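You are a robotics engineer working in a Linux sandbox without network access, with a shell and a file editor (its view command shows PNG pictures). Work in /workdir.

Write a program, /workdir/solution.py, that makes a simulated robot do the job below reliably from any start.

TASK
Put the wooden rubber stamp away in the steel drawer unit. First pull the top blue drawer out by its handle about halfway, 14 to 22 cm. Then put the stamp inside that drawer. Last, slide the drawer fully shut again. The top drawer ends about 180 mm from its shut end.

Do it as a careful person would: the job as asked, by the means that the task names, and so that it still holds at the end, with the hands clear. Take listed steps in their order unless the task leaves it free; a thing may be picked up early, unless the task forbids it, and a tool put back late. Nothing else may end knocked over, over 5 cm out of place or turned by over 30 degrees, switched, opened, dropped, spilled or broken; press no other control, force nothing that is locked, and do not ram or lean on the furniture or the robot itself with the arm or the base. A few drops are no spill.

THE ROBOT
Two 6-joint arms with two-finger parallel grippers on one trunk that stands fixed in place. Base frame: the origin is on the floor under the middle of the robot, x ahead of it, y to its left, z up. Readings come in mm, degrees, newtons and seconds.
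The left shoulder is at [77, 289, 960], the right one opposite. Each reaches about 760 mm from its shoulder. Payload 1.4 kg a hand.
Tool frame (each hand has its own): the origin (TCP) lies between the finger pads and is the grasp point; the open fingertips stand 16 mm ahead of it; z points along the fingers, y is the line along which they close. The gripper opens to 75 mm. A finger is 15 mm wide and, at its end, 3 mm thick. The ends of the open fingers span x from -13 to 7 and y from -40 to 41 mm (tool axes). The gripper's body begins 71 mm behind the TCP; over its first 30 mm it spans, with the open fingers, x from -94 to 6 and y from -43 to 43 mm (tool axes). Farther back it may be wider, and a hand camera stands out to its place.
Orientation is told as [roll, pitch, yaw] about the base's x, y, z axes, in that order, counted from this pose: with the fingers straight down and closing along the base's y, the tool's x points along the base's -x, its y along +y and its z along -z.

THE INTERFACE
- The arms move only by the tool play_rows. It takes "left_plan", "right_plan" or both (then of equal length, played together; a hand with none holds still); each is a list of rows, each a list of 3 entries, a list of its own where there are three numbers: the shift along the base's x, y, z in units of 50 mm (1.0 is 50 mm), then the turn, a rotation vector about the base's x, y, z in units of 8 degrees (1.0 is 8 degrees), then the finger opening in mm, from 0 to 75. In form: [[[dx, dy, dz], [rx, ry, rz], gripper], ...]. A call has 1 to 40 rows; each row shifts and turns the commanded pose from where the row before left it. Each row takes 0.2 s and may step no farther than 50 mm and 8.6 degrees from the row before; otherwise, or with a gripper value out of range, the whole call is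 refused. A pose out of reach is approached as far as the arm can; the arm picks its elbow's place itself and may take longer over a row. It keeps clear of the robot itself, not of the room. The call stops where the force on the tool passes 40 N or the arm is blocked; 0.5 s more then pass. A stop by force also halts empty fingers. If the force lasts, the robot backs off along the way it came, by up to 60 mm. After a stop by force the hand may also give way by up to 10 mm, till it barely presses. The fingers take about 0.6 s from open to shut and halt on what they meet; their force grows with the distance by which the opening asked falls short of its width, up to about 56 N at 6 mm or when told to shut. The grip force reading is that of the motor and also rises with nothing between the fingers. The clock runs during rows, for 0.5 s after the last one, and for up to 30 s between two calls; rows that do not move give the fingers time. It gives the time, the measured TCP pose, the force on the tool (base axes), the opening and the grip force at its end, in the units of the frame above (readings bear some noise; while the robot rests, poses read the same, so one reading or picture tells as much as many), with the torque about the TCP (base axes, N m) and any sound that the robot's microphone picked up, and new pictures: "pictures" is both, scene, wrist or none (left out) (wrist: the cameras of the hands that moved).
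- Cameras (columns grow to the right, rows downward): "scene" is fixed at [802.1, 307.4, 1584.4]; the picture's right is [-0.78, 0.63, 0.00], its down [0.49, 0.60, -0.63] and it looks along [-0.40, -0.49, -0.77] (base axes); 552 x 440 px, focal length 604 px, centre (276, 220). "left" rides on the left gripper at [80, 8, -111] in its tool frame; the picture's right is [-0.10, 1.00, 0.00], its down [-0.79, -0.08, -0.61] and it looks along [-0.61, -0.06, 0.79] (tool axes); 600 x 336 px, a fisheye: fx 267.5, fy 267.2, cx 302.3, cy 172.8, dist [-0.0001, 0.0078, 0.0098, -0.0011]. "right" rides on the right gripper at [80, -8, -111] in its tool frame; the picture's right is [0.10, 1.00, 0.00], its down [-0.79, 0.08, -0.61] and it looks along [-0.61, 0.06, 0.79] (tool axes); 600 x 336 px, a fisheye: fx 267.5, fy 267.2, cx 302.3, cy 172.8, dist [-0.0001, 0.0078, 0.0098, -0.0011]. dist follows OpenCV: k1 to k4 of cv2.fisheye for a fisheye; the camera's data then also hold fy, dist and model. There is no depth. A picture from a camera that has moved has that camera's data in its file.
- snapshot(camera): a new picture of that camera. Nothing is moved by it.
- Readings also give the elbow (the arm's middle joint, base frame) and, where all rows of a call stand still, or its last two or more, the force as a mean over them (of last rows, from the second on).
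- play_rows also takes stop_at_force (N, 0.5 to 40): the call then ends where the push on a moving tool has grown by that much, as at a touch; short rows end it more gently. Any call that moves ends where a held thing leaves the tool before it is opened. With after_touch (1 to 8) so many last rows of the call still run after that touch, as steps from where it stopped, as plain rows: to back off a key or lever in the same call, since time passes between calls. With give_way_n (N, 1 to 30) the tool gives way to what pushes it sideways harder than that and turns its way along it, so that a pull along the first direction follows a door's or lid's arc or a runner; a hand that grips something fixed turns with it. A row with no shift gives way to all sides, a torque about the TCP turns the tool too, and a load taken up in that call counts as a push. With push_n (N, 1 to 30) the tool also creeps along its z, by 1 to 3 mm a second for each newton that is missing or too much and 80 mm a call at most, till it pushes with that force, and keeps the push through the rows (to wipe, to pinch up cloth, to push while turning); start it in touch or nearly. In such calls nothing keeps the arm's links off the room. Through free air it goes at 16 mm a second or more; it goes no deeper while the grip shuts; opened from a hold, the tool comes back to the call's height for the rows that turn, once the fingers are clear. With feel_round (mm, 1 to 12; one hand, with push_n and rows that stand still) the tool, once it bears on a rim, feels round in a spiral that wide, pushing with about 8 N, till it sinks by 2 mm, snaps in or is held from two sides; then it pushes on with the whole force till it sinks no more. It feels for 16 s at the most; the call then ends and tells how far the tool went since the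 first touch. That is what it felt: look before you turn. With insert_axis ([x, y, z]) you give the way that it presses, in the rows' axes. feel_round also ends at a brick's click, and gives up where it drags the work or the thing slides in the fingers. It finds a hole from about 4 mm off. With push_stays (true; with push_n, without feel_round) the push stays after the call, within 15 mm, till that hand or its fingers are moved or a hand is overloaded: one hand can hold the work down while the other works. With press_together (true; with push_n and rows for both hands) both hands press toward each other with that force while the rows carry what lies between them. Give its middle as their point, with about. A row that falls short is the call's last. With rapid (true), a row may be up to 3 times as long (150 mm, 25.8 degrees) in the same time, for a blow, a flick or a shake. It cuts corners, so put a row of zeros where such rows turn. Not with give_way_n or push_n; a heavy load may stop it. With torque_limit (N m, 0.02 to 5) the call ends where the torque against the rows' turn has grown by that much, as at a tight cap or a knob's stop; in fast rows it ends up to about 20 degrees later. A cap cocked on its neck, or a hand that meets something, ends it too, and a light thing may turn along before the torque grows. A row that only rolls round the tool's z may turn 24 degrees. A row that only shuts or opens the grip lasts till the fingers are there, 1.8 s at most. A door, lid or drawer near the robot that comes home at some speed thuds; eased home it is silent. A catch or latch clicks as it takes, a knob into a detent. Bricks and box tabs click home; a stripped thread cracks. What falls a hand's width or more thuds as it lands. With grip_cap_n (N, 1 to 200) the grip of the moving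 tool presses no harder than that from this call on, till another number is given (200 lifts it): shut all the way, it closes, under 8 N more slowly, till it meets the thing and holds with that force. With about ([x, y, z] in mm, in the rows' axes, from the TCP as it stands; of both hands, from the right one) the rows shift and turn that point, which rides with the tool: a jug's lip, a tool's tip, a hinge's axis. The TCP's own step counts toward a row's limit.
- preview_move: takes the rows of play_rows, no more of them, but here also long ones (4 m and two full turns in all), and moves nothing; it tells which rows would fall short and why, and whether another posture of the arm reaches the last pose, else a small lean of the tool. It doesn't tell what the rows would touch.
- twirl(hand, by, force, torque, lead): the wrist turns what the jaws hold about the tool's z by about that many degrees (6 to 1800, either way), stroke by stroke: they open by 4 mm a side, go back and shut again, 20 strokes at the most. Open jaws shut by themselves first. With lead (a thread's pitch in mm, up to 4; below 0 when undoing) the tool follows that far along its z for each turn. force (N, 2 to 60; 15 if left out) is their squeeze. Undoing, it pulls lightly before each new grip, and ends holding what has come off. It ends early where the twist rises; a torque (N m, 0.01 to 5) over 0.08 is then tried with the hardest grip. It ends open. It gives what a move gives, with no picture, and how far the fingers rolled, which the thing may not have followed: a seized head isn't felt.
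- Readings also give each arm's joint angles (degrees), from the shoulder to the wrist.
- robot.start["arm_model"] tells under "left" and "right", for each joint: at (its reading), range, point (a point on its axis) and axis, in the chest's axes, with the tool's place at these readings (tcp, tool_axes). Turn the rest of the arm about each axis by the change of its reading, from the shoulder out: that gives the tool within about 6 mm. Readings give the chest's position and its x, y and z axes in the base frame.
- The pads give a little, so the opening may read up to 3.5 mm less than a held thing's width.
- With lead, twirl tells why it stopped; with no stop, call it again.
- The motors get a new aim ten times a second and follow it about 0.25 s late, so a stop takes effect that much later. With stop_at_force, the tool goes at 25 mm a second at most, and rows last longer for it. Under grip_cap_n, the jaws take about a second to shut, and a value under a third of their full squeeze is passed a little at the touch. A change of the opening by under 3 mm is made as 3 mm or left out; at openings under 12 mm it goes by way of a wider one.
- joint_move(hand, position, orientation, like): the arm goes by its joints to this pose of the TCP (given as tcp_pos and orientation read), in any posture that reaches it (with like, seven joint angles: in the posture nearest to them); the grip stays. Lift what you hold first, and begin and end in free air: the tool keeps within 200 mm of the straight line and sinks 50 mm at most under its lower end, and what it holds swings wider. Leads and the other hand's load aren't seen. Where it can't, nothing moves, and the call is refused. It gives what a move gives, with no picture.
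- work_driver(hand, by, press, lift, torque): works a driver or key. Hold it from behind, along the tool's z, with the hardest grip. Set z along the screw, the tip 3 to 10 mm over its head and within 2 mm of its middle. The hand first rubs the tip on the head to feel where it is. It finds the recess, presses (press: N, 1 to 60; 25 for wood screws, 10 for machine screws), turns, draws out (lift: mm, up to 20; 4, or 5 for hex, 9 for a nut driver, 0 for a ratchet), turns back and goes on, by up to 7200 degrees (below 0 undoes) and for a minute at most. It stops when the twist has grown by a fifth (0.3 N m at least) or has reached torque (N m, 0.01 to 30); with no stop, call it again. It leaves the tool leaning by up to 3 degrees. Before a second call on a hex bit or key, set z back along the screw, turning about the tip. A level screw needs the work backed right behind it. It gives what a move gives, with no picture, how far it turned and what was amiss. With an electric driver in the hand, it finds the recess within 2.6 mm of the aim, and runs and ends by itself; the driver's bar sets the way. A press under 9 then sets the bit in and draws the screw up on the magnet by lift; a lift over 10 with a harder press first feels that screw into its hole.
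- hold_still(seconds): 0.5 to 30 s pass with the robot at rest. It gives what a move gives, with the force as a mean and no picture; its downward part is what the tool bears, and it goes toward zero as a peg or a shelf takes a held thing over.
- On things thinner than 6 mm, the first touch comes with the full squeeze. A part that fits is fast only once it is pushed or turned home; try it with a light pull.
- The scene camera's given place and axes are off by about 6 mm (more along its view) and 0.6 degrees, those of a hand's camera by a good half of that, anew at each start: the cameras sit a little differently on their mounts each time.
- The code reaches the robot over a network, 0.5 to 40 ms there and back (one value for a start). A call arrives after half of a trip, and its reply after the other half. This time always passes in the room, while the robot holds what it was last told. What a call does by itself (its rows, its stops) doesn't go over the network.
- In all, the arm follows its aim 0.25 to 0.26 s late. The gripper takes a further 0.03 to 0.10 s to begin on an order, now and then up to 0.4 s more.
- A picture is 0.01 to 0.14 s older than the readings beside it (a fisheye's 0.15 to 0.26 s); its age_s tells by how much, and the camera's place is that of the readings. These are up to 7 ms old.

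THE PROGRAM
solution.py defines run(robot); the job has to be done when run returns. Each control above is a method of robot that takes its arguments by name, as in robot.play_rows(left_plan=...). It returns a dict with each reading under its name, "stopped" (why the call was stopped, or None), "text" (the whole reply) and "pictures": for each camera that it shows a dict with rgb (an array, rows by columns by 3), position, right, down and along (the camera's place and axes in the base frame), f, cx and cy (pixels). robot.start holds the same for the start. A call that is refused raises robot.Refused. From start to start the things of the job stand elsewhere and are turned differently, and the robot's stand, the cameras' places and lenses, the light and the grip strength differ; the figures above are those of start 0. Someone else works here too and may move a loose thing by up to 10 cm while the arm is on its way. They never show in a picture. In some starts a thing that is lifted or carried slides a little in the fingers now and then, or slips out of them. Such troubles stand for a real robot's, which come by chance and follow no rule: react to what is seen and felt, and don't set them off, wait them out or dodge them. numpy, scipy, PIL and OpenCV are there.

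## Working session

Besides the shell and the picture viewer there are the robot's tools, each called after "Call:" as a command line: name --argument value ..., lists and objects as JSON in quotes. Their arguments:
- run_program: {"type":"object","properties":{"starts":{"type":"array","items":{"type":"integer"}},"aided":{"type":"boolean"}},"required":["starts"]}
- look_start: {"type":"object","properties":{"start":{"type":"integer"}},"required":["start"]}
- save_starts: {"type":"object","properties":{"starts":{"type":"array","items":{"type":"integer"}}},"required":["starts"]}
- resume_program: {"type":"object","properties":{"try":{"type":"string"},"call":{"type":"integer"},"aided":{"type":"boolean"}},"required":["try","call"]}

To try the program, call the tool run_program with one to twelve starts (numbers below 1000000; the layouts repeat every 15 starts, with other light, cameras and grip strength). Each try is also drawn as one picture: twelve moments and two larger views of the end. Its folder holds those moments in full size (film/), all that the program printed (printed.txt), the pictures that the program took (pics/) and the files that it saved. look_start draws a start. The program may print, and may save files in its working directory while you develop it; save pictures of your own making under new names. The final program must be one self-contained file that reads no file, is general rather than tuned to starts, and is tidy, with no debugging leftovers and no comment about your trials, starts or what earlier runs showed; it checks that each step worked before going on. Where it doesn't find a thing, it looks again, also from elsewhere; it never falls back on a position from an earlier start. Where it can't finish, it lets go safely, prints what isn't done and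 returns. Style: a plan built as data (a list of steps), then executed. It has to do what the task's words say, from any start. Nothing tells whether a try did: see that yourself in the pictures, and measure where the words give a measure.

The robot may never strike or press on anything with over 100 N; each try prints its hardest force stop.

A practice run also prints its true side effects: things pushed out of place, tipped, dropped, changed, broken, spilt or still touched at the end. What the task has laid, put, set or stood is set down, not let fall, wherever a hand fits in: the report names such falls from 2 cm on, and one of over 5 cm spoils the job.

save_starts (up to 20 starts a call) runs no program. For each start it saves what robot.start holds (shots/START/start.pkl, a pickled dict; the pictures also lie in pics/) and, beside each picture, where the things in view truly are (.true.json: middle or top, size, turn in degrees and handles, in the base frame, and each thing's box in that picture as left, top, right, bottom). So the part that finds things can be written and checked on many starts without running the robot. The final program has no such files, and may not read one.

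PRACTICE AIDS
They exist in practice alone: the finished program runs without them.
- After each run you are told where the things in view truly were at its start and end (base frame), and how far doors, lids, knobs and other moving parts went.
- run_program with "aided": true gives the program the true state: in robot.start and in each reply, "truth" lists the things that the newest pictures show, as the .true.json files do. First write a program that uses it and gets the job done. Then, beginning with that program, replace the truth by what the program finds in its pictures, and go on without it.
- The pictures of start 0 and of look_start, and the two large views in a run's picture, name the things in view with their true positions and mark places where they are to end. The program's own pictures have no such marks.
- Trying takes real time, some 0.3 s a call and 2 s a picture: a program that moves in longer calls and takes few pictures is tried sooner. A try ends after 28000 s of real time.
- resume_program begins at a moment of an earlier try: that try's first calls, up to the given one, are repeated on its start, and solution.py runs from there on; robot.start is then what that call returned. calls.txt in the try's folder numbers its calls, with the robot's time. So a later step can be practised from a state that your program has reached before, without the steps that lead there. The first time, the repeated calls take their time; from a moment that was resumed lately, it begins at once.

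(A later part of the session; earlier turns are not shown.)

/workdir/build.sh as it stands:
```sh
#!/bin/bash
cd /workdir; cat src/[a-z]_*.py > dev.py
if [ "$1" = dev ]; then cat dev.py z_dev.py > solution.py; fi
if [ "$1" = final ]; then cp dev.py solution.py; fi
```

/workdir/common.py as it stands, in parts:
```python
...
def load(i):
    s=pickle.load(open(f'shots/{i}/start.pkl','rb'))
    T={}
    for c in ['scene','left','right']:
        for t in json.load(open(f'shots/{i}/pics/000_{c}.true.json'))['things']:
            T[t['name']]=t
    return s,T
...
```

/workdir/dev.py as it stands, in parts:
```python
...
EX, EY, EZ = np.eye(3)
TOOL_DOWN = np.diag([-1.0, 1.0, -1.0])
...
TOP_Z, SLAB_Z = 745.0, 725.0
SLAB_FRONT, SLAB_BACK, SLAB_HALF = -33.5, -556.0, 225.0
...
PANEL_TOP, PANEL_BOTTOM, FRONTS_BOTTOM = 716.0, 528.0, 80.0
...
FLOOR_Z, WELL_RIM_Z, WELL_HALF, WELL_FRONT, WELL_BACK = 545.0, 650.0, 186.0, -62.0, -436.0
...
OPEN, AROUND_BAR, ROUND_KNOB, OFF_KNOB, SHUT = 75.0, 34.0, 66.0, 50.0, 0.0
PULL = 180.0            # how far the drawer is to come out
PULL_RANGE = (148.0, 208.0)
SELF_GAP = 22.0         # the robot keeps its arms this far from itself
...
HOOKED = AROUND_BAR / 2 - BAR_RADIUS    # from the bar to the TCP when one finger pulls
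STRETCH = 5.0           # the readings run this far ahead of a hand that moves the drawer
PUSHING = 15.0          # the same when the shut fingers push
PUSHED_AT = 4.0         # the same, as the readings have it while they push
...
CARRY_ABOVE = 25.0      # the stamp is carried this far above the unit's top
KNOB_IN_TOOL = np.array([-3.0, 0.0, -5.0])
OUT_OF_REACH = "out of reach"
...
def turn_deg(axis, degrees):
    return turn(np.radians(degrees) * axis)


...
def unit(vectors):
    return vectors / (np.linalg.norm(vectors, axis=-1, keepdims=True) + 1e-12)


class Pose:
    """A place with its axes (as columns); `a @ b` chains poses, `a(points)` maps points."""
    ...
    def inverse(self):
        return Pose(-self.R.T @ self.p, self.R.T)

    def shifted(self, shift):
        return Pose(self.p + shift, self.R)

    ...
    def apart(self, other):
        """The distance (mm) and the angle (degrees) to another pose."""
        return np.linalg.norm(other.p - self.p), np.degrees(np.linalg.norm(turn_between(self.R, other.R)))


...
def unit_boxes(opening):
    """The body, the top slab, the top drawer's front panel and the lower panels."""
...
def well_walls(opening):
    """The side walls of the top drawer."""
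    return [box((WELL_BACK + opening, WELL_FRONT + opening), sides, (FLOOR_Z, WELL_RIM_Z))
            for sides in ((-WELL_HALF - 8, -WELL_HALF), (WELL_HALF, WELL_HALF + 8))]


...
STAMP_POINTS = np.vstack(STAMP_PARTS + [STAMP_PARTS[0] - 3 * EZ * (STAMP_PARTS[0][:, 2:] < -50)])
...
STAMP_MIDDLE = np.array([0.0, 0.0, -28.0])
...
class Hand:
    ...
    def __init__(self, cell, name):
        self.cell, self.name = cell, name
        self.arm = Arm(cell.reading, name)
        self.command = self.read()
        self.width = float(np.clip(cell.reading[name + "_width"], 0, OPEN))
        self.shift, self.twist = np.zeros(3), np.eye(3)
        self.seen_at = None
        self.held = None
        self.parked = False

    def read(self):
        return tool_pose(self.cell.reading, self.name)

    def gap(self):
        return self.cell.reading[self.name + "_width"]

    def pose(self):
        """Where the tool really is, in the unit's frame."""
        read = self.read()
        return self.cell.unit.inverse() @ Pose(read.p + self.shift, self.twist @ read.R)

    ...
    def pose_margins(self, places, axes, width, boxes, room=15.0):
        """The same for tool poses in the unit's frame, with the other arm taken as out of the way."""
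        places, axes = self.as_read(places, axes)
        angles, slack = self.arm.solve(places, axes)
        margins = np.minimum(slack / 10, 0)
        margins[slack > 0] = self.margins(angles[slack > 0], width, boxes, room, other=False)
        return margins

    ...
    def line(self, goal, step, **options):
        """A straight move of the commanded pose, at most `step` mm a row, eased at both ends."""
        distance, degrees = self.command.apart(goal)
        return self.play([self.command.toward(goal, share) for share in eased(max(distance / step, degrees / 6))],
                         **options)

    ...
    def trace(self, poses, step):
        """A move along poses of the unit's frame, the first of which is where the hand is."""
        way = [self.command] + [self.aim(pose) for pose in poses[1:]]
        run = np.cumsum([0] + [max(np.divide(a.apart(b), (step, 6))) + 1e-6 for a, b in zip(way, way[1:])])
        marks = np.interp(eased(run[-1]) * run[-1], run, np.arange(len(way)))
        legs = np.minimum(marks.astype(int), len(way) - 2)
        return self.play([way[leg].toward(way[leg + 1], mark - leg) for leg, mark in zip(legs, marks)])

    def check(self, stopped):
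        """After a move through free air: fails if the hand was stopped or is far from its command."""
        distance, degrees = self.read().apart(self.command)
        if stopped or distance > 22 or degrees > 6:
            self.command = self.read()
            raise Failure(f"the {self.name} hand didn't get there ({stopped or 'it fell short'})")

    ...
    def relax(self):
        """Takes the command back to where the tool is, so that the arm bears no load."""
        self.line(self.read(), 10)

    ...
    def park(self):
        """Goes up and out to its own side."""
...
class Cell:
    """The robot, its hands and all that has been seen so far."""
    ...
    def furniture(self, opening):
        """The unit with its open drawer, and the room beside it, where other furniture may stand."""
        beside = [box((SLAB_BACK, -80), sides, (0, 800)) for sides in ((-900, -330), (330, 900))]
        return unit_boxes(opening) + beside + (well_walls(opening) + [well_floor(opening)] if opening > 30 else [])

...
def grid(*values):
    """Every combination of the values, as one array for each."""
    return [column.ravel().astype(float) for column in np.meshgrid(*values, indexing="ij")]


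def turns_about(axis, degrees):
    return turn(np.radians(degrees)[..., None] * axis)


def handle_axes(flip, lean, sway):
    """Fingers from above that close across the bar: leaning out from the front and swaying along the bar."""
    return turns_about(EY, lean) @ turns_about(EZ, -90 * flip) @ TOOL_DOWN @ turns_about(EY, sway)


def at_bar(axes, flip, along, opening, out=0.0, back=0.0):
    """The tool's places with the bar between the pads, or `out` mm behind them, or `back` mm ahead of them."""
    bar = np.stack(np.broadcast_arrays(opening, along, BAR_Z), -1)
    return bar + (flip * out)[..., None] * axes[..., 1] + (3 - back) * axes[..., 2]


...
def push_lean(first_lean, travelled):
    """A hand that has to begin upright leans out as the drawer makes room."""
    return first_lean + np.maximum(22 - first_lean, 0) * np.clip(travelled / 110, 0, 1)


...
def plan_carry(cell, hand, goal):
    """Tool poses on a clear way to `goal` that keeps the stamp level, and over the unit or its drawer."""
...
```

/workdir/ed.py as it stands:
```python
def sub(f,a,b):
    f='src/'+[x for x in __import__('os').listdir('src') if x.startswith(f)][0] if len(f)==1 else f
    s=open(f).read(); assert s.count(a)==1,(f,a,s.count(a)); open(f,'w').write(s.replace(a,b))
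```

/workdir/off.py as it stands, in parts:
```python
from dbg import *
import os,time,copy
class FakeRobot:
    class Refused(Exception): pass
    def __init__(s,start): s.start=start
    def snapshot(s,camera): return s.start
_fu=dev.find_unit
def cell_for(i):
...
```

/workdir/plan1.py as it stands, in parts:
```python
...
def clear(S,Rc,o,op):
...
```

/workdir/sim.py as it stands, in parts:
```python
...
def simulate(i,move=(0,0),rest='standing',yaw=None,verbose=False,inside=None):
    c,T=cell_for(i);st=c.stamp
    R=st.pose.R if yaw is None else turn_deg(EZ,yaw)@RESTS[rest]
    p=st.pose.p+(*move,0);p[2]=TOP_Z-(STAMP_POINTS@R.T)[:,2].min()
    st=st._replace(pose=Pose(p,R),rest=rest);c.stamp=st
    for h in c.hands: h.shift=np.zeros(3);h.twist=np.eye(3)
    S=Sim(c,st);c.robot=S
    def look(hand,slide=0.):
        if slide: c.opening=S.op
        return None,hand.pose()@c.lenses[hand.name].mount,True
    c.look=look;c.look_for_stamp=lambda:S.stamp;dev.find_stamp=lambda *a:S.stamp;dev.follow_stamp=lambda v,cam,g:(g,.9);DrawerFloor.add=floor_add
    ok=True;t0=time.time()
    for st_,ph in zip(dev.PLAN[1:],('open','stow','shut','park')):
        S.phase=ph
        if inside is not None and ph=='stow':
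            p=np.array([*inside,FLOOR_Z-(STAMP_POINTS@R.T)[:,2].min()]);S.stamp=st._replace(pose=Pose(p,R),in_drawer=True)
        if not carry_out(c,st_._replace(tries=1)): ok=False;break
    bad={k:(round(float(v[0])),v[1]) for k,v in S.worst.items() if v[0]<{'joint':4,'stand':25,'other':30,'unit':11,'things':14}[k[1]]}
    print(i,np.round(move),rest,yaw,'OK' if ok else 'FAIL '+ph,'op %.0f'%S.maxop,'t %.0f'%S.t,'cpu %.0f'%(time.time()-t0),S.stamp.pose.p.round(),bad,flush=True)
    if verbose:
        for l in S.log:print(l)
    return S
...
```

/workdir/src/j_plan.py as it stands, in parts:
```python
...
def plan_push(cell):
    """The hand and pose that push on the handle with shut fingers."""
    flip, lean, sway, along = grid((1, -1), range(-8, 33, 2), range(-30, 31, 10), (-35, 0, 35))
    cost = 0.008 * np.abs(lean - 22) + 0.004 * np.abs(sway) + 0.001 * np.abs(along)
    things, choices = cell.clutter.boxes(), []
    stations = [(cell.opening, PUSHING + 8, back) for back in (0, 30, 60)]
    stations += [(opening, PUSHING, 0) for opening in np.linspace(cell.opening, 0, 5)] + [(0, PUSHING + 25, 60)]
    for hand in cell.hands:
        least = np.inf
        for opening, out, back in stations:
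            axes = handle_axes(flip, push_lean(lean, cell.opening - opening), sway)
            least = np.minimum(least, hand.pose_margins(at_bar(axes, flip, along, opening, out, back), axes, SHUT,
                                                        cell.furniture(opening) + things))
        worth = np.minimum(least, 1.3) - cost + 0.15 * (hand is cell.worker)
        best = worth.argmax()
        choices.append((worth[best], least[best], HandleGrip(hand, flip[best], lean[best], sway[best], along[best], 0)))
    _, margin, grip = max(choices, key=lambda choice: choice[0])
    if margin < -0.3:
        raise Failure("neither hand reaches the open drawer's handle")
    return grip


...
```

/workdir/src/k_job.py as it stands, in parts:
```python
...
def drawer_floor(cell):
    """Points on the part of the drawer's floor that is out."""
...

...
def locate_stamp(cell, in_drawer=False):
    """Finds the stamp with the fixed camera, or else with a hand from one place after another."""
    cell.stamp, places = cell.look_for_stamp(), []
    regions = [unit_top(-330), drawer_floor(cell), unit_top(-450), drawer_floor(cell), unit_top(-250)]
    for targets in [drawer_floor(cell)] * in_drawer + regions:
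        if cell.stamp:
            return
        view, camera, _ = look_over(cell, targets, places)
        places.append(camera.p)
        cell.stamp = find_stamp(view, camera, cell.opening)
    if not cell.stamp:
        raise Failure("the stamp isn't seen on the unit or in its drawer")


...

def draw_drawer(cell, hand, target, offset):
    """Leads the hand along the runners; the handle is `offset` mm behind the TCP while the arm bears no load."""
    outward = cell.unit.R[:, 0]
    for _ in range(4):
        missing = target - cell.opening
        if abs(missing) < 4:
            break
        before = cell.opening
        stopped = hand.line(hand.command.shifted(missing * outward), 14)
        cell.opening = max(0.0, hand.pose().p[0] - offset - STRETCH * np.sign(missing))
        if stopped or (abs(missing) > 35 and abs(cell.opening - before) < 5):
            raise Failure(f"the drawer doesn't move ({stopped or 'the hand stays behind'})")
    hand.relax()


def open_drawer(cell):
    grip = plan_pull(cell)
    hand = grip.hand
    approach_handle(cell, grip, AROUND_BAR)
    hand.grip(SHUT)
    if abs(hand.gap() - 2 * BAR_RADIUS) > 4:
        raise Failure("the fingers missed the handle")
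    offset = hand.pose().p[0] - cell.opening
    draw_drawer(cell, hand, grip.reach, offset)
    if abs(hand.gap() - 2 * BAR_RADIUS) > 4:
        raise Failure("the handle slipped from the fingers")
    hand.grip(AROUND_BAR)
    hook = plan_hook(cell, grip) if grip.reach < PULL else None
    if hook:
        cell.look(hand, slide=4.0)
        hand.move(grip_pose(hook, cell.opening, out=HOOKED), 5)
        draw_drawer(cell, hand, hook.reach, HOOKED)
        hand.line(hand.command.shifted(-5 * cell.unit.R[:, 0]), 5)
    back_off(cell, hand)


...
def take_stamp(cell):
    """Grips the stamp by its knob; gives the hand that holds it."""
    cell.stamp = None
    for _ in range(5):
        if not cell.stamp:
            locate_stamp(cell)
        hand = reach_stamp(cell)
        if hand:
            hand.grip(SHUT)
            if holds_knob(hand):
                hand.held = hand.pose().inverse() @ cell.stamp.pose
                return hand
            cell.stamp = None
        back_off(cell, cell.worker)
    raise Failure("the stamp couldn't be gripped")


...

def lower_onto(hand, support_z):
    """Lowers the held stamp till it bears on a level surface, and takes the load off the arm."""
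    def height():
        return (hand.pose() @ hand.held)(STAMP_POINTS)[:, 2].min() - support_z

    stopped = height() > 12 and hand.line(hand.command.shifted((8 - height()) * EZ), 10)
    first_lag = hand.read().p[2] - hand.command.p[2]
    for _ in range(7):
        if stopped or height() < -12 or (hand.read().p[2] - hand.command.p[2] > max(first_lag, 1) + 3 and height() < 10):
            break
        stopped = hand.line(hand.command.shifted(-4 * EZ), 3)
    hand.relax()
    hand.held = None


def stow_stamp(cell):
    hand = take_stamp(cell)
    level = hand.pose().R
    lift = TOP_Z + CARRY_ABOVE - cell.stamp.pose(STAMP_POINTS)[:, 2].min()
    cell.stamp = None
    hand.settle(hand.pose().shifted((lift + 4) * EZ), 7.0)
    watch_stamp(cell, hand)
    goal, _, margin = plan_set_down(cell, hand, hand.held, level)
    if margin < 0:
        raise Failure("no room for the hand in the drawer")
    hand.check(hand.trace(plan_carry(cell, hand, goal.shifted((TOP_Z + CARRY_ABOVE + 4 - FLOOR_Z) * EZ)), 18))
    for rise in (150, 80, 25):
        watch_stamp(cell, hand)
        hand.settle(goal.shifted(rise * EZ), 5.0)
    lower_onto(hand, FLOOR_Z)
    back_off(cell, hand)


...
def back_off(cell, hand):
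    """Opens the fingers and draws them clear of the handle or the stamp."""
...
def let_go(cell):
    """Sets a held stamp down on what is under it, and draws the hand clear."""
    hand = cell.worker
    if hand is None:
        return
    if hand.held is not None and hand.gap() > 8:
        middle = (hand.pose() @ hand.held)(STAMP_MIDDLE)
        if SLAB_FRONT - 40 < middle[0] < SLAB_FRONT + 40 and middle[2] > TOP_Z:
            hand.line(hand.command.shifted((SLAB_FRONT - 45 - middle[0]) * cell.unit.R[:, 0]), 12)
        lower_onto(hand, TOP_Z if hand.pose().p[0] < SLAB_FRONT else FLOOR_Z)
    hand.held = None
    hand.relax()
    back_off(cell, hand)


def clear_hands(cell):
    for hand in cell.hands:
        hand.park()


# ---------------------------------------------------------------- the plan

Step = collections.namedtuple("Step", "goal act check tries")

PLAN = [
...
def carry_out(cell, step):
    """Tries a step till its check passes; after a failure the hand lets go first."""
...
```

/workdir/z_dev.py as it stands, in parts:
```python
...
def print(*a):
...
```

```bash
cd /workdir && cat > q5.py <<'E'
from sim import *
for i in (4,11):
    c,T=cell_for(i);c.opening=180.
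    for h in c.hands: h.shift=np.zeros(3);h.twist=np.eye(3)
    boxes=unit_boxes(180)+well_walls(180)+c.clutter.boxes()
    for h in c.hands[1:]:
      for s in (0,-.3,-.6):
        for v in (90,100,110,120,130):
            yaw,sway,lean,u=grid(np.arange(0,360,15),range(-40,41,10),(0,-8,8,-16,16),(12,28,44,60,76))
            axes=turns_about(EZ,yaw)@TOOL_DOWN@turns_about(EY,sway)@turns_about(EX,lean)
            p=np.stack([u,0*u+v,0*u+607],-1)-axes@KNOB_IN_TOOL
            M=np.array([h.pose_margins(p+r*EZ+s*max(r-30,0)*EY,axes,OFF_KNOB,boxes) for r in (0,30,70,110,170,225)]);m=M.min(0)
            b=(np.minimum(m,1.2)-.003*abs(sway)).argmax();print(i,h.name,s,v,'%.2f'%m[b],yaw[b],sway[b],lean[b],u[b],M[:,b])
E
OMP_NUM_THREADS=1 python q5.py
```

```text
4 right 0 90 0.50 255.0 40.0 16.0 44.0 [1.3 0.5 0.5 0.6 0.6 0.6]
4 right 0 100 -0.02 180.0 0.0 0.0 44.0 [-0. -0. -0. -0. -0. -0.]
4 right 0 110 -0.03 90.0 0.0 -8.0 44.0 [-0. -0. -0. -0. -0. -0.]
4 right 0 120 -0.01 180.0 0.0 16.0 60.0 [-0. -0. -0. -0. -0. -0.]
4 right 0 130 -0.03 180.0 0.0 0.0 28.0 [-0. -0. -0. -0. -0. -0.]
4 right -0.3 90 0.99 300.0 40.0 -16.0 28.0 [1.  1.1 1.1 1.1 2.3 1.2]
4 right -0.3 100 0.43 225.0 40.0 16.0 76.0 [0.9 0.9 1.3 0.4 1.8 2.1]
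4 right -0.3 110 0.09 225.0 40.0 16.0 76.0 [0.9 0.1 1.  0.4 1.4 2.3]
4 right -0.3 120 -0.35 150.0 10.0 8.0 12.0 [-0.4 -0.4 -0.3 -0.3 -0.3 -0.3]
4 right -0.3 130 -0.14 150.0 20.0 16.0 44.0 [-0.1 -0.1 -0.1 -0.1 -0.  -0. ]
4 right -0.6 90 0.68 240.0 40.0 8.0 76.0 [0.9 0.7 0.9 1.2 2.1 1. ]
4 right -0.6 100 0.43 225.0 40.0 16.0 76.0 [0.9 0.9 1.3 0.4 1.8 1.2]
4 right -0.6 110 0.09 225.0 40.0 16.0 76.0 [0.9 0.1 1.3 0.4 1.8 1.4]
4 right -0.6 120 -0.09 180.0 0.0 16.0 60.0 [-0.  -0.  -0.1  0.3  0.9  1.1]
4 right -0.6 130 -0.16 195.0 0.0 -16.0 44.0 [-0.2 -0.1 -0.  -0.  -0.1  1. ]
11 right 0 90 0.59 285.0 40.0 -16.0 44.0 [1.5 0.6 0.6 0.7 0.7 0.7]
11 right 0 100 -0.01 150.0 0.0 16.0 44.0 [-0. -0. -0. -0. -0. -0.]
11 right 0 110 -0.00 150.0 0.0 16.0 44.0 [-0. -0. -0. -0. -0. -0.]
11 right 0 120 -0.02 75.0 0.0 -16.0 12.0 [-0. -0. -0. -0. -0. -0.]
11 right 0 130 -0.01 60.0 -10.0 -16.0 12.0 [-0. -0. -0. -0. -0. -0.]
11 right -0.3 90 0.99 300.0 40.0 -16.0 28.0 [1.  1.1 1.1 1.1 2.4 1.3]
11 right -0.3 100 0.44 300.0 40.0 -16.0 28.0 [1.  0.4 1.1 1.1 2.4 1.4]
11 right -0.3 110 0.18 315.0 40.0 -16.0 12.0 [0.2 0.2 0.3 1.  1.5 1.7]
11 right -0.3 120 -0.19 150.0 10.0 8.0 60.0 [-0.2 -0.2 -0.2 -0.2 -0.2 -0.2]
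11 right -0.3 130 -0.20 150.0 10.0 8.0 60.0 [-0.2 -0.2 -0.2 -0.2 -0.2 -0.2]
11 right -0.6 90 0.73 240.0 40.0 8.0 76.0 [0.9 0.7 0.9 1.2 2.1 0.9]
11 right -0.6 100 0.44 300.0 40.0 -16.0 28.0 [1.  0.4 1.1 1.1 1.8 0.5]
11 right -0.6 110 0.18 315.0 40.0 -16.0 12.0 [0.2 0.2 0.3 1.  1.7 0.8]
11 right -0.6 120 -0.15 150.0 0.0 -8.0 12.0 [-0.1 -0.1 -0.1 -0.1 -0.1 -0.1]
11 right -0.6 130 -0.20 150.0 10.0 8.0 60.0 [-0.2 -0.2 -0.2 -0.2 -0.2 -0.1]
```

```bash
cd /workdir && cat > q6.py <<'E'
from sim import *
for i,dx in ((6,0),(6,-25),(13,-70)):
    c,T=cell_for(i);c.unit=c.unit.shifted((dx,0,0))
    for h in c.hands: h.shift=np.zeros(3);h.twist=np.eye(3)
    for h in c.hands:
      for mode in ('hook','grip'):
        flip,lean,sway,along=grid((1,-1),range(-10,40,2),range(-70,71,10),(-55,0,55))
        axes=handle_axes(flip,lean,sway);best=np.zeros(len(flip));alive=np.ones(len(flip),bool)
        for reach in range(80,200,5):
            pl=at_bar(axes,flip,along,reach,out=HOOKED*(mode=='hook'));w=AROUND_BAR if mode=='hook' else 12
            m=np.minimum(h.pose_margins(pl,axes,w,c.furniture(reach),12.),h.pose_margins(pl+3*EX,axes,w,[]))
            alive&=m>.3;best[alive]=reach
        print(i,dx,h.name,mode,[(int(s),int(best[sway==s].max())) for s in range(-70,71,10)])
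        b=best.argmax();print('    ',best[b],flip[b],lean[b],sway[b],along[b])
E
OMP_NUM_THREADS=1 python q6.py
```

```text
6 0 left hook [(-70, 110), (-60, 125), (-50, 130), (-40, 130), (-30, 135), (-20, 145), (-10, 155), (0, 155), (10, 160), (20, 155), (30, 145), (40, 115), (50, 0), (60, 0), (70, 0)]
     160.0 -1.0 0.0 10.0 -55.0
6 0 left grip [(-70, 0), (-60, 90), (-50, 100), (-40, 100), (-30, 115), (-20, 125), (-10, 135), (0, 145), (10, 140), (20, 135), (30, 130), (40, 0), (50, 0), (60, 0), (70, 0)]
     145.0 -1.0 8.0 0.0 55.0
6 0 right hook [(-70, 125), (-60, 125), (-50, 130), (-40, 135), (-30, 140), (-20, 150), (-10, 155), (0, 155), (10, 160), (20, 155), (30, 0), (40, 0), (50, 0), (60, 0), (70, 0)]
     160.0 1.0 0.0 10.0 0.0
6 0 right grip [(-70, 0), (-60, 100), (-50, 110), (-40, 110), (-30, 120), (-20, 130), (-10, 140), (0, 145), (10, 140), (20, 135), (30, 0), (40, 0), (50, 0), (60, 0), (70, 0)]
     145.0 1.0 8.0 0.0 -55.0
6 -25 left hook [(-70, 85), (-60, 100), (-50, 105), (-40, 105), (-30, 110), (-20, 120), (-10, 130), (0, 130), (10, 135), (20, 135), (30, 125), (40, 90), (50, 0), (60, 0), (70, 0)]
     135.0 -1.0 0.0 10.0 -55.0
6 -25 left grip [(-70, 0), (-60, 0), (-50, 0), (-40, 0), (-30, 90), (-20, 100), (-10, 110), (0, 120), (10, 115), (20, 110), (30, 105), (40, 0), (50, 0), (60, 0), (70, 0)]
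     120.0 -1.0 8.0 0.0 55.0
6 -25 right hook [(-70, 100), (-60, 100), (-50, 105), (-40, 110), (-30, 115), (-20, 125), (-10, 130), (0, 130), (10, 135), (20, 130), (30, 85), (40, 0), (50, 0), (60, 0), (70, 0)]
     135.0 1.0 0.0 10.0 0.0
6 -25 right grip [(-70, 0), (-60, 0), (-50, 85), (-40, 85), (-30, 95), (-20, 105), (-10, 115), (0, 120), (10, 115), (20, 110), (30, 90), (40, 0), (50, 0), (60, 0), (70, 0)]
     120.0 1.0 8.0 0.0 -55.0
13 -70 left hook [(-70, 105), (-60, 105), (-50, 110), (-40, 115), (-30, 125), (-20, 130), (-10, 135), (0, 140), (10, 140), (20, 140), (30, 125), (40, 0), (50, 0), (60, 0), (70, 0)]
     140.0 -1.0 0.0 0.0 -55.0
13 -70 left grip [(-70, 0), (-60, 80), (-50, 90), (-40, 95), (-30, 105), (-20, 110), (-10, 125), (0, 125), (10, 125), (20, 120), (30, 110), (40, 0), (50, 0), (60, 0), (70, 0)]
     125.0 -1.0 8.0 -10.0 55.0
13 -70 right hook [(-70, 100), (-60, 105), (-50, 110), (-40, 115), (-30, 120), (-20, 130), (-10, 135), (0, 140), (10, 140), (20, 140), (30, 130), (40, 100), (50, 0), (60, 0), (70, 0)]
     140.0 1.0 0.0 0.0 -55.0
13 -70 right grip [(-70, 0), (-60, 0), (-50, 80), (-40, 85), (-30, 100), (-20, 105), (-10, 120), (0, 125), (10, 125), (20, 120), (30, 110), (40, 0), (50, 0), (60, 0), (70, 0)]
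     125.0 1.0 8.0 0.0 -55.0
```

```bash
cd /workdir && cat > e5.py <<'E'
from ed import sub
sub('k','''    for targets in [drawer_floor(cell)] * in_drawer + regions:''','''    for targets in ([drawer_floor(cell)] if in_drawer else []) + regions:''')
sub('k','''def draw_drawer(cell, hand, target, offset):
    """Leads the hand along the runners; the handle is `offset` mm behind the TCP while the arm bears no load."""
    outward = cell.unit.R[:, 0]
''','''def draw_drawer(cell, hand, target, offset, lean=0.0):
    """Leads the hand along the runners; the handle is `offset` mm behind the TCP while the arm bears no load."""
    outward, axes = cell.unit.R[:, 0], turn_deg(cell.unit.R[:, 1], lean) @ hand.command.R
''')
sub('k','''        stopped = hand.line(hand.command.shifted(missing * outward), 14)
        cell.opening = max(0.0, hand.pose().p[0] - offset - STRETCH * np.sign(missing))
''','''        stopped = hand.line(Pose(hand.command.p + missing * outward, axes), 14)
        cell.opening = max(0.0, hand.pose().p[0] - offset - STRETCH * np.sign(missing))
        if stopped == OUT_OF_REACH:
            break
''')
sub('k','''        draw_drawer(cell, hand, hook.reach, HOOKED)
        hand.line(hand.command.shifted(-5 * cell.unit.R[:, 0]), 5)
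''','''        draw_drawer(cell, hand, hook.reach, HOOKED, -WRIST_YIELD)
''')
sub('a','''PUSHING = 15.0 ''','''WRIST_YIELD = 3.5       # degrees by which the wrist gives way to the drawer's drag
PUSHING = 15.0 ''')
sub('a','PULL_RANGE = (148.0, 208.0)','PULL_RANGE = (144.0, 214.0)')
sub('j','''    return first_lean + np.maximum(22 - first_lean, 0) * np.clip(travelled / 110, 0, 1)''','''    return np.clip(first_lean + travelled / 3.6, first_lean, np.maximum(first_lean, 22))''')
sub('k','''    hand.check(hand.trace(plan_carry(cell, hand, goal.shifted((TOP_Z + CARRY_ABOVE + 4 - FLOOR_Z) * EZ)), 18))
''','''    hand.trail = plan_carry(cell, hand, goal.shifted((TOP_Z + CARRY_ABOVE + 4 - FLOOR_Z) * EZ))
    hand.check(hand.trace(hand.trail, 18))
''')
sub('k','''                hand.held = hand.pose().inverse() @ cell.stamp.pose
''','''                hand.held, hand.trail = hand.pose().inverse() @ cell.stamp.pose, []
''')
sub('h','''        self.held = None
''','''        self.held, self.trail = None, []
''')
sub('k','''    """Sets a held stamp down on what is under it, and draws the hand clear."""
    hand = cell.worker
    if hand is None:
        return
    if hand.held is not None and hand.gap() > 8:
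        middle = (hand.pose() @ hand.held)(STAMP_MIDDLE)
        if SLAB_FRONT - 40 < middle[0] < SLAB_FRONT + 40 and middle[2] > TOP_Z:
            hand.line(hand.command.shifted((SLAB_FRONT - 45 - middle[0]) * cell.unit.R[:, 0]), 12)
        lower_onto(hand, TOP_Z if hand.pose().p[0] < SLAB_FRONT else FLOOR_Z)
    hand.held = None
    hand.relax()
    back_off(cell, hand)
''','''    """Draws the hand clear. A held stamp is set down first: in the drawer if it is inside, else where it was taken."""
    hand = cell.worker
    if hand is None:
        return
    hand.relax()
    if hand.held is not None and hand.gap() > 8:
        if hand.trail and stamp_bottom(hand) > PANEL_TOP - 30:
            nearest = np.argmin([hand.pose().apart(pose)[0] for pose in hand.trail])
            hand.trace([hand.pose()] + hand.trail[nearest::-1], 15)
        lower_onto(hand, TOP_Z if hand.pose().p[0] < SLAB_FRONT else FLOOR_Z)
    hand.held = None
    back_off(cell, hand)
''')
sub('k','''def lower_onto(hand, support_z):''','''def stamp_bottom(hand):
    return (hand.pose() @ hand.held)(STAMP_POINTS)[:, 2].min()


def lower_onto(hand, support_z):''')
sub('k','''        return (hand.pose() @ hand.held)(STAMP_POINTS)[:, 2].min() - support_z''','''        return stamp_bottom(hand) - support_z''')
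s=open('src/k_job.py').read()
s=s[:s.index('Step = collections')]+'''Step = collections.namedtuple("Step", "goal act check tries needs_last")

PLAN = [
    Step("find the drawer unit", survey, lambda cell: cell.unit is not None, tries=1, needs_last=False),
    Step("pull the top drawer half out", open_drawer, drawer_is_half_out, tries=4, needs_last=False),
    Step("put the stamp in the drawer", stow_stamp, stamp_is_in_drawer, tries=6, needs_last=True),
    Step("slide the drawer shut", shut_drawer, drawer_is_shut, tries=3, needs_last=False),
    Step("take the hands clear", clear_hands, hands_are_clear, tries=2, needs_last=False),
]


def attempt(cell, goal, action):
    """Gives what the action gives; after a failure it lets go and gives False."""
    for act in (action, let_go):
        try:
            return act(cell) if act is action else bool(act(cell))
        except (Failure, cell.robot.Refused) as trouble:
            print(f"{goal}: {trouble}")
    return False


def run(robot):
    """Works through the plan. A step is repeated till its check passes, after the one before if that has come undone."""
    cell, index, tried = Cell(robot), 0, collections.Counter()
    while index < len(PLAN) and tried[index] < PLAN[index].tries:
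        step = PLAN[index]
        tried[index] += 1
        attempt(cell, step.goal, step.act)
        if attempt(cell, step.goal, step.check):
            index += 1
        elif step.needs_last and not attempt(cell, step.goal, PLAN[index - 1].check):
            index -= 1
    if index == len(PLAN):
        print("The stamp is in the top drawer, and the drawer is shut.")
    else:
        print("Not done: " + "; ".join(step.goal for step in PLAN[index:]) + ".")
'''
s=s.replace('''def attempt(cell, goal, action):
    """Gives what the action gives; after a failure it lets go and gives False."""
    for act in (action, let_go):
        try:
            return act(cell) if act is action else bool(act(cell))
        except (Failure, cell.robot.Refused) as trouble:
            print(f"{goal}: {trouble}")
    return False
''','''def attempt(cell, goal, action):
    """Gives what the action gives; after a failure it lets go and gives None."""
    for act in (action, let_go):
        try:
            return act(cell)
        except (Failure, cell.robot.Refused) as trouble:
            print(f"{goal}: {trouble}")
    return None
''').replace('''        hand.park()

''','''        hand.park()


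def hands_are_clear(cell):
    return all(hand.parked for hand in cell.hands)

''')
open('src/k_job.py','w').write(s)
sub('sim.py',"        if not carry_out(c,st_._replace(tries=1)): ok=False;break","        attempt(c,ph,st_.act)\n        if not attempt(c,ph,st_.check): ok=False;break")
E
python e5.py && ./build.sh dev && (OMP_NUM_THREADS=1 python sim.py 0 1 2 3 4 5 6 7 > o1.txt & OMP_NUM_THREADS=1 python sim.py 8 9 10 11 12 13 14 > o2.txt; wait); cat o1.txt o2.txt
```

```text
0 [0 0] standing None OK op 180 t 104 cpu 13 [ 28. 100. 607.] {}
1 [0 0] standing None OK op 181 t 94 cpu 18 [ 44. 120. 607.] {('open', 'unit'): (10, (2, 20, [115.0, -0.0, 628.0])), ('shut', 'unit'): (7, (2, 38, [177.0, 0.0, 627.0]))}
2 [0 0] standing None OK op 179 t 99 cpu 7 [ 43. 130. 607.] {}
3 [0 0] standing None OK op 180 t 101 cpu 9 [ 44. 130. 607.] {}
4 [0 0] standing None OK op 179 t 90 cpu 11 [  43. -130.  607.] {}
5 [0 0] standing None OK op 179 t 96 cpu 6 [ 59. 130. 607.] {}
6 [0 0] standing None OK op 160 t 95 cpu 18 [ 34. 130. 607.] {('open', 'stand'): (24, 'left'), ('open', 'unit'): (2, (2, 11, [171.0, -1.0, 629.0])), ('shut', 'unit'): (-5, (2, 40, [158.0, -0.0, 629.0]))}
7 [0 0] standing None OK op 179 t 93 cpu 12 [ 43. 130. 607.] {}
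8 [0 0] standing None OK op 180 t 105 cpu 9 [ 44. 140. 607.] {}
9 [0 0] standing None OK op 179 t 100 cpu 11 [ 43. 130. 607.] {}
10 [0 0] standing None OK op 179 t 94 cpu 6 [ 43. 130. 607.] {('open', 'unit'): (11, (2, 37, [-2.0, -34.0, 630.0]))}
11 [0 0] standing None OK op 179 t 87 cpu 20 [  43. -100.  607.] {}
12 [0 0] standing None OK op 180 t 98 cpu 9 [ 44. 120. 607.] {('open', 'stand'): (24, 'left'), ('open', 'unit'): (8, (2, 20, [-1.0, -34.0, 629.0])), ('shut', 'unit'): (5, (1, 11, [4.0, -34.0, 624.0]))}
13 [0 0] standing None OK op 181 t 97 cpu 16 [ 44. 130. 607.] {('open', 'unit'): (11, (2, 25, [-1.0, 0.0, 629.0])), ('shut', 'unit'): (7, (2, 42, [177.0, 1.0, 627.0]))}
14 [0 0] standing None OK op 179 t 99 cpu 6 [ 43. 120. 607.] {}
```

```bash
cd /workdir && sed -i 's/PUSHING + 8/PUSHING + 4/g' src/j_plan.py src/k_job.py && ./build.sh dev
```

```text
(no output)
```

Call:
run_program --starts '[21,28,19,17,18,20,22,23,26,29,27,25]' --aided true

```text
start 21: the program ran to its end; ended at 159 s after 88 calls; force stops 0; side effects: none; picture: runs/011_start21/film.png
truly, at the start (base frame, mm): top drawer middle [567.0, 80.0, 593.0], slid to 0.0 (shut 0.0, open 360.0); rubber stamp middle [491.0, -40.0, 784.0], turned 155.0 degrees; spray bottle trigger middle [693.0, 255.0, 970.0], turned to -0.0 degrees (shut 0.0, open 20.0); spray bottle middle [730.0, 255.0, 880.0], turned 0.0 degrees; red reject tray middle [720.0, 80.0, 780.0], turned -90.0 degrees; kitchen scale tare button middle [734.0, 445.0, 769.0], slid to -0.0 (shut 0.0, open 2.0)
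truly, at the end (base frame, mm): top drawer middle [567.0, 80.0, 593.0], slid to -0.0 (shut 0.0, open 360.0); spray bottle trigger middle [693.0, 255.0, 970.0], turned to -0.0 degrees (shut 0.0, open 20.0)
truly, parts that move: top drawer slides from 0 (shut) to 360 (open) mm: 0 at the start, 0 to 163.8 on the way, -0 at the end; spray bottle trigger turns from 0 (shut) to 20 (open) degrees: -0 at the start, -0 to -0 on the way, -0 at the end; kitchen scale tare button slides from 0 (shut) to 2 (open) mm: -0 at the start, -0 to -0 on the way, -0 at the end; middle drawer slides from 0 (shut) to 360 (open) mm: 0 at the start, 0 to 0 on the way, 0 at the end
The stamp is in the top drawer, and the drawer is shut.

start 28: the program ran to its end; ended at 202 s after 109 calls; force stops 0; side effects: none; picture: runs/011_start28/film.png
truly, at the start (base frame, mm): top drawer middle [617.0, -70.0, 593.0], slid to 0.0 (shut 0.0, open 360.0); rubber stamp middle [621.0, -100.0, 784.0], turned -95.0 degrees
truly, at the end (base frame, mm): top drawer middle [617.0, -70.0, 593.0], slid to -0.0 (shut 0.0, open 360.0); top drawer top [690.0, -70.0, 545.0], turned -90.0 degrees
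truly, parts that move: top drawer slides from 0 (shut) to 360 (open) mm: 0 at the start, 0 to 179.8 on the way, -0 at the end; middle drawer slides from 0 (shut) to 360 (open) mm: 0 at the start, 0 to 0 on the way, 0 at the end; spray bottle trigger turns from 0 (shut) to 20 (open) degrees: -0 at the start, -0 to -0 on the way, -0 at the end
slide the drawer shut: the left hand didn't get there (out of reach)
The stamp is in the top drawer, and the drawer is shut.

start 19: the program ran to its end; ended at 139 s after 79 calls; force stops 0; side effects: none; picture: runs/011_start19/film.png
truly, at the start (base frame, mm): top drawer middle [280.0, -417.0, 593.0], slid to 0.0 (shut 0.0, open 360.0); rubber stamp middle [316.0, -353.0, 784.0], turned -91.0 degrees; spray bottle trigger middle [372.0, -643.0, 970.0], turned to -0.0 degrees (shut 0.0, open 20.0); spray bottle middle [372.0, -679.0, 880.0], turned -90.0 degrees; red reject tray middle [197.0, -670.0, 780.0], turned -180.0 degrees
truly, at the end (base frame, mm): top drawer middle [280.0, -417.0, 593.0], slid to 0.0 (shut 0.0, open 360.0); rubber stamp middle [345.0, -377.0, 564.0], turned -84.0 degrees; spray bottle trigger middle [372.0, -643.0, 970.0], turned to -0.0 degrees (shut 0.0, open 20.0); spray bottle middle [372.0, -679.0, 880.0], turned -90.0 degrees; red reject tray middle [197.0, -670.0, 780.0], turned -180.0 degrees
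truly, parts that move: top drawer slides from 0 (shut) to 360 (open) mm: 0 at the start, 0 to 182.7 on the way, 0 at the end; spray bottle trigger turns from 0 (shut) to 20 (open) degrees: -0 at the start, -0 to -0 on the way, -0 at the end; middle drawer slides from 0 (shut) to 360 (open) mm: 0 at the start, 0 to 0 on the way, 0 at the end; kitchen scale tare button slides from 0 (shut) to 2 (open) mm: -0 at the start, -0 to -0 on the way, -0 at the end
The stamp is in the top drawer, and the drawer is shut.

start 17: the program ran to its end; ended at 147 s after 88 calls; force stops 0; side effects: none; picture: runs/011_start17/film.png
truly, at the start (base frame, mm): top drawer middle [556.0, 104.0, 593.0], slid to 0.0 (shut 0.0, open 360.0); rubber stamp middle [621.0, 198.0, 784.0], turned -60.0 degrees; kitchen scale tare button middle [416.0, 480.0, 769.0], slid to -0.0 (shut 0.0, open 2.0); spray bottle trigger middle [623.0, 418.0, 970.0], turned to -0.0 degrees (shut 0.0, open 20.0); spray bottle middle [649.0, 444.0, 880.0], turned 45.0 degrees; kitchen scale middle [438.0, 580.0, 759.0], turned -45.0 degrees; red reject tray middle [765.0, 313.0, 780.0], turned -45.0 degrees
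truly, at the end (base frame, mm): top drawer middle [556.0, 104.0, 593.0], slid to -0.0 (shut 0.0, open 360.0); rubber stamp middle [609.0, -8.0, 584.0], turned -106.0 degrees; kitchen scale middle [438.0, 580.0, 759.0], turned -45.0 degrees; spray bottle trigger middle [623.0, 418.0, 970.0], turned to -0.0 degrees (shut 0.0, open 20.0); ink pad middle [321.0, 711.0, 758.0], turned -45.0 degrees; spray bottle middle [649.0, 444.0, 880.0], turned 45.0 degrees
truly, parts that move: top drawer slides from 0 (shut) to 360 (open) mm: 0 at the start, 0 to 182.6 on the way, -0 at the end; kitchen scale tare button slides from 0 (shut) to 2 (open) mm: -0 at the start, -0 to -0 on the way, -0 at the end; spray bottle trigger turns from 0 (shut) to 20 (open) degrees: -0 at the start, -0 to -0 on the way, -0 at the end; belt stop button slides from 0 (shut) to 4 (open) mm: -0 at the start, -0 to -0 on the way, -0 at the end; belt start button slides from 0 (shut) to 4 (open) mm: -0 at the start, -0 to -0 on the way, -0 at the end; belt speed dial turns from 0 (shut) to 180 (open) degrees: 0 at the start, 0 to 0 on the way, 0 at the end; middle drawer slides from 0 (shut) to 360 (open) mm: 0 at the start, 0 to 0 on the way, 0 at the end
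The stamp is in the top drawer, and the drawer is shut.

start 18: the program ran to its end; ended at 143 s after 87 calls; force stops 0; side effects: none; picture: runs/011_start18/film.png
truly, at the start (base frame, mm): top drawer middle [528.0, -203.0, 593.0], slid to 0.0 (shut 0.0, open 360.0); rubber stamp middle [456.0, -364.0, 784.0], turned 73.0 degrees; red reject tray middle [612.0, -477.0, 780.0], turned -135.0 degrees; spray bottle trigger middle [717.0, -334.0, 970.0], turned to -0.0 degrees (shut 0.0, open 20.0)
truly, at the end (base frame, mm): top drawer middle [528.0, -203.0, 593.0], slid to -0.0 (shut 0.0, open 360.0); red reject tray middle [612.0, -477.0, 780.0], turned -135.0 degrees; spray bottle trigger middle [717.0, -334.0, 970.0], turned to -0.0 degrees (shut 0.0, open 20.0)
truly, parts that move: top drawer slides from 0 (shut) to 360 (open) mm: 0 at the start, 0 to 183.4 on the way, -0 at the end; spray bottle trigger turns from 0 (shut) to 20 (open) degrees: -0 at the start, -0 to -0 on the way, -0 at the end; middle drawer slides from 0 (shut) to 360 (open) mm: 0 at the start, 0 to 0 on the way, 0 at the end
The stamp is in the top drawer, and the drawer is shut.

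start 20: the program ran to its end; ended at 139 s after 83 calls; force stops 0; side effects: none; picture: runs/011_start20/film.png
truly, at the start (base frame, mm): top drawer middle [528.0, -61.0, 593.0], slid to 0.0 (shut 0.0, open 360.0); rubber stamp middle [501.0, -57.0, 784.0], turned 165.0 degrees; red reject tray middle [684.0, -217.0, 780.0], turned -135.0 degrees; spray bottle trigger middle [788.0, -74.0, 970.0], turned to -0.0 degrees (shut 0.0, open 20.0)
truly, at the end (base frame, mm): top drawer middle [528.0, -61.0, 593.0], slid to -0.0 (shut 0.0, open 360.0)
truly, parts that move: top drawer slides from 0 (shut) to 360 (open) mm: 0 at the start, 0 to 179.3 on the way, -0 at the end; spray bottle trigger turns from 0 (shut) to 20 (open) degrees: -0 at the start, -0 to -0 on the way, -0 at the end; middle drawer slides from 0 (shut) to 360 (open) mm: 0 at the start, 0 to 0 on the way, 0 at the end; kitchen scale tare button slides from 0 (shut) to 2 (open) mm: -0 at the start, -0 to -0 on the way, -0 at the end
solution.py:1761: RuntimeWarning: invalid value encountered in arccos
  _say("  FOLLOW", _mid(r[0]), "ov %.2f" % r[1], "in tool", held.p, "tilt %.1f" % np.degrees(np.arccos(r[0].R[2, 2])), "true", _truestamp(), "%.1fs" % dt)
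The stamp is in the top drawer, and the drawer is shut.

start 22: the program ran to its end; ended at 148 s after 82 calls; force stops 0; side effects: none; picture: runs/011_start22/film.png
truly, at the start (base frame, mm): top drawer middle [563.0, -167.0, 593.0], slid to 0.0 (shut 0.0, open 360.0); rubber stamp middle [485.0, -170.0, 784.0], turned 28.0 degrees
truly, at the end (base frame, mm): top drawer middle [563.0, -167.0, 593.0], slid to -0.0 (shut 0.0, open 360.0); rubber stamp middle [443.0, -230.0, 584.0], turned 104.0 degrees
truly, parts that move: top drawer slides from 0 (shut) to 360 (open) mm: 0 at the start, 0 to 180.6 on the way, -0 at the end; middle drawer slides from 0 (shut) to 360 (open) mm: 0 at the start, 0 to 0 on the way, 0 at the end; spray bottle trigger turns from 0 (shut) to 20 (open) degrees: -0 at the start, -0 to -0 on the way, -0 at the end
The stamp is in the top drawer, and the drawer is shut.

start 23: the program ran to its end; ended at 148 s after 85 calls; force stops 0; side effects: none; picture: runs/011_start23/film.png
truly, at the start (base frame, mm): top drawer middle [528.0, -203.0, 593.0], slid to 0.0 (shut 0.0, open 360.0); rubber stamp middle [619.0, -179.0, 784.0], turned 143.0 degrees
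truly, at the end (base frame, mm): top drawer middle [528.0, -203.0, 593.0], slid to -0.0 (shut 0.0, open 360.0); rubber stamp middle [416.0, -276.0, 584.0], turned 84.0 degrees
truly, parts that move: top drawer slides from 0 (shut) to 360 (open) mm: 0 at the start, 0 to 182.1 on the way, -0 at the end; middle drawer slides from 0 (shut) to 360 (open) mm: 0 at the start, 0 to 0 on the way, 0 at the end; kitchen scale tare button slides from 0 (shut) to 2 (open) mm: -0 at the start, -0 to -0 on the way, -0 at the end
The stamp is in the top drawer, and the drawer is shut.

start 26: the program ran to its end; ended at 134 s after 82 calls; force stops 0; side effects: none; picture: runs/011_start26/film.png
truly, at the start (base frame, mm): top drawer middle [280.0, -467.0, 593.0], slid to 0.0 (shut 0.0, open 360.0); rubber stamp middle [282.0, -448.0, 784.0], turned -4.0 degrees; red reject tray middle [280.0, -638.0, 780.0], turned -180.0 degrees; spray bottle trigger middle [455.0, -612.0, 970.0], turned to -0.0 degrees (shut 0.0, open 20.0); spray bottle middle [455.0, -648.0, 880.0], turned -90.0 degrees
truly, at the end (base frame, mm): top drawer middle [280.0, -467.0, 593.0], slid to -0.0 (shut 0.0, open 360.0); rubber stamp middle [363.0, -425.0, 596.0], turned 27.0 degrees; spray bottle trigger middle [455.0, -612.0, 970.0], turned to -0.0 degrees (shut 0.0, open 20.0); spray bottle middle [455.0, -648.0, 880.0], turned -90.0 degrees; red reject tray middle [280.0, -638.0, 780.0], turned -180.0 degrees
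truly, parts that move: top drawer slides from 0 (shut) to 360 (open) mm: 0 at the start, 0 to 182.4 on the way, -0 at the end; spray bottle trigger turns from 0 (shut) to 20 (open) degrees: -0 at the start, -0 to -0 on the way, -0 at the end; middle drawer slides from 0 (shut) to 360 (open) mm: 0 at the start, 0 to 0 on the way, 0 at the end
The stamp is in the top drawer, and the drawer is shut.

start 29: the program ran to its end; ended at 147 s after 81 calls; force stops 0; side effects: none; picture: runs/011_start29/film.png
truly, at the start (base frame, mm): top drawer middle [563.0, -167.0, 593.0], slid to 0.0 (shut 0.0, open 360.0); rubber stamp middle [634.0, -151.0, 784.0], turned 86.0 degrees
truly, at the end (base frame, mm): top drawer middle [563.0, -167.0, 593.0], slid to -0.0 (shut 0.0, open 360.0)
truly, parts that move: top drawer slides from 0 (shut) to 360 (open) mm: 0 at the start, 0 to 181.5 on the way, -0 at the end; middle drawer slides from 0 (shut) to 360 (open) mm: 0 at the start, 0 to 0 on the way, 0 at the end; spray bottle trigger turns from 0 (shut) to 20 (open) degrees: -0 at the start, -0 to -0 on the way, -0 at the end
The stamp is in the top drawer, and the drawer is shut.

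start 27: the program ran to its end; ended at 148 s after 86 calls; force stops 0; side effects: none; picture: runs/011_start27/film.png
truly, at the start (base frame, mm): top drawer middle [493.0, -167.0, 593.0], slid to 0.0 (shut 0.0, open 360.0); rubber stamp middle [349.0, -171.0, 784.0], turned -17.0 degrees; spray bottle trigger middle [711.0, -269.0, 970.0], turned to -0.0 degrees (shut 0.0, open 20.0); red reject tray middle [607.0, -412.0, 780.0], turned -135.0 degrees; spray bottle middle [737.0, -295.0, 880.0], turned -45.0 degrees
truly, at the end (base frame, mm): top drawer middle [493.0, -167.0, 593.0], slid to -0.0 (shut 0.0, open 360.0); red reject tray middle [607.0, -412.0, 780.0], turned -135.0 degrees; spray bottle trigger middle [711.0, -269.0, 970.0], turned to -0.0 degrees (shut 0.0, open 20.0)
truly, parts that move: top drawer slides from 0 (shut) to 360 (open) mm: 0 at the start, 0 to 181.3 on the way, -0 at the end; spray bottle trigger turns from 0 (shut) to 20 (open) degrees: -0 at the start, -0 to -0 on the way, -0 at the end; middle drawer slides from 0 (shut) to 360 (open) mm: 0 at the start, 0 to 0 on the way, 0 at the end
The stamp is in the top drawer, and the drawer is shut.

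start 25: the program ran to its end; ended at 139 s after 80 calls; force stops 0; side effects: none; picture: runs/011_start25/film.png
truly, at the start (base frame, mm): top drawer middle [528.0, -132.0, 593.0], slid to 0.0 (shut 0.0, open 360.0); rubber stamp middle [381.0, -121.0, 784.0], turned -124.0 degrees; red reject tray middle [658.0, -361.0, 780.0], turned -135.0 degrees; spray bottle trigger middle [762.0, -218.0, 970.0], turned to -0.0 degrees (shut 0.0, open 20.0); spray bottle middle [788.0, -244.0, 880.0], turned -45.0 degrees
truly, at the end (base frame, mm): top drawer middle [528.0, -132.0, 593.0], slid to -0.0 (shut 0.0, open 360.0); red reject tray middle [658.0, -361.0, 780.0], turned -135.0 degrees
truly, parts that move: top drawer slides from 0 (shut) to 360 (open) mm: 0 at the start, 0 to 180 on the way, -0 at the end; spray bottle trigger turns from 0 (shut) to 20 (open) degrees: -0 at the start, -0 to -0 on the way, -0 at the end; middle drawer slides from 0 (shut) to 360 (open) mm: 0 at the start, 0 to 0 on the way, 0 at the end
The stamp is in the top drawer, and the drawer is shut.
```

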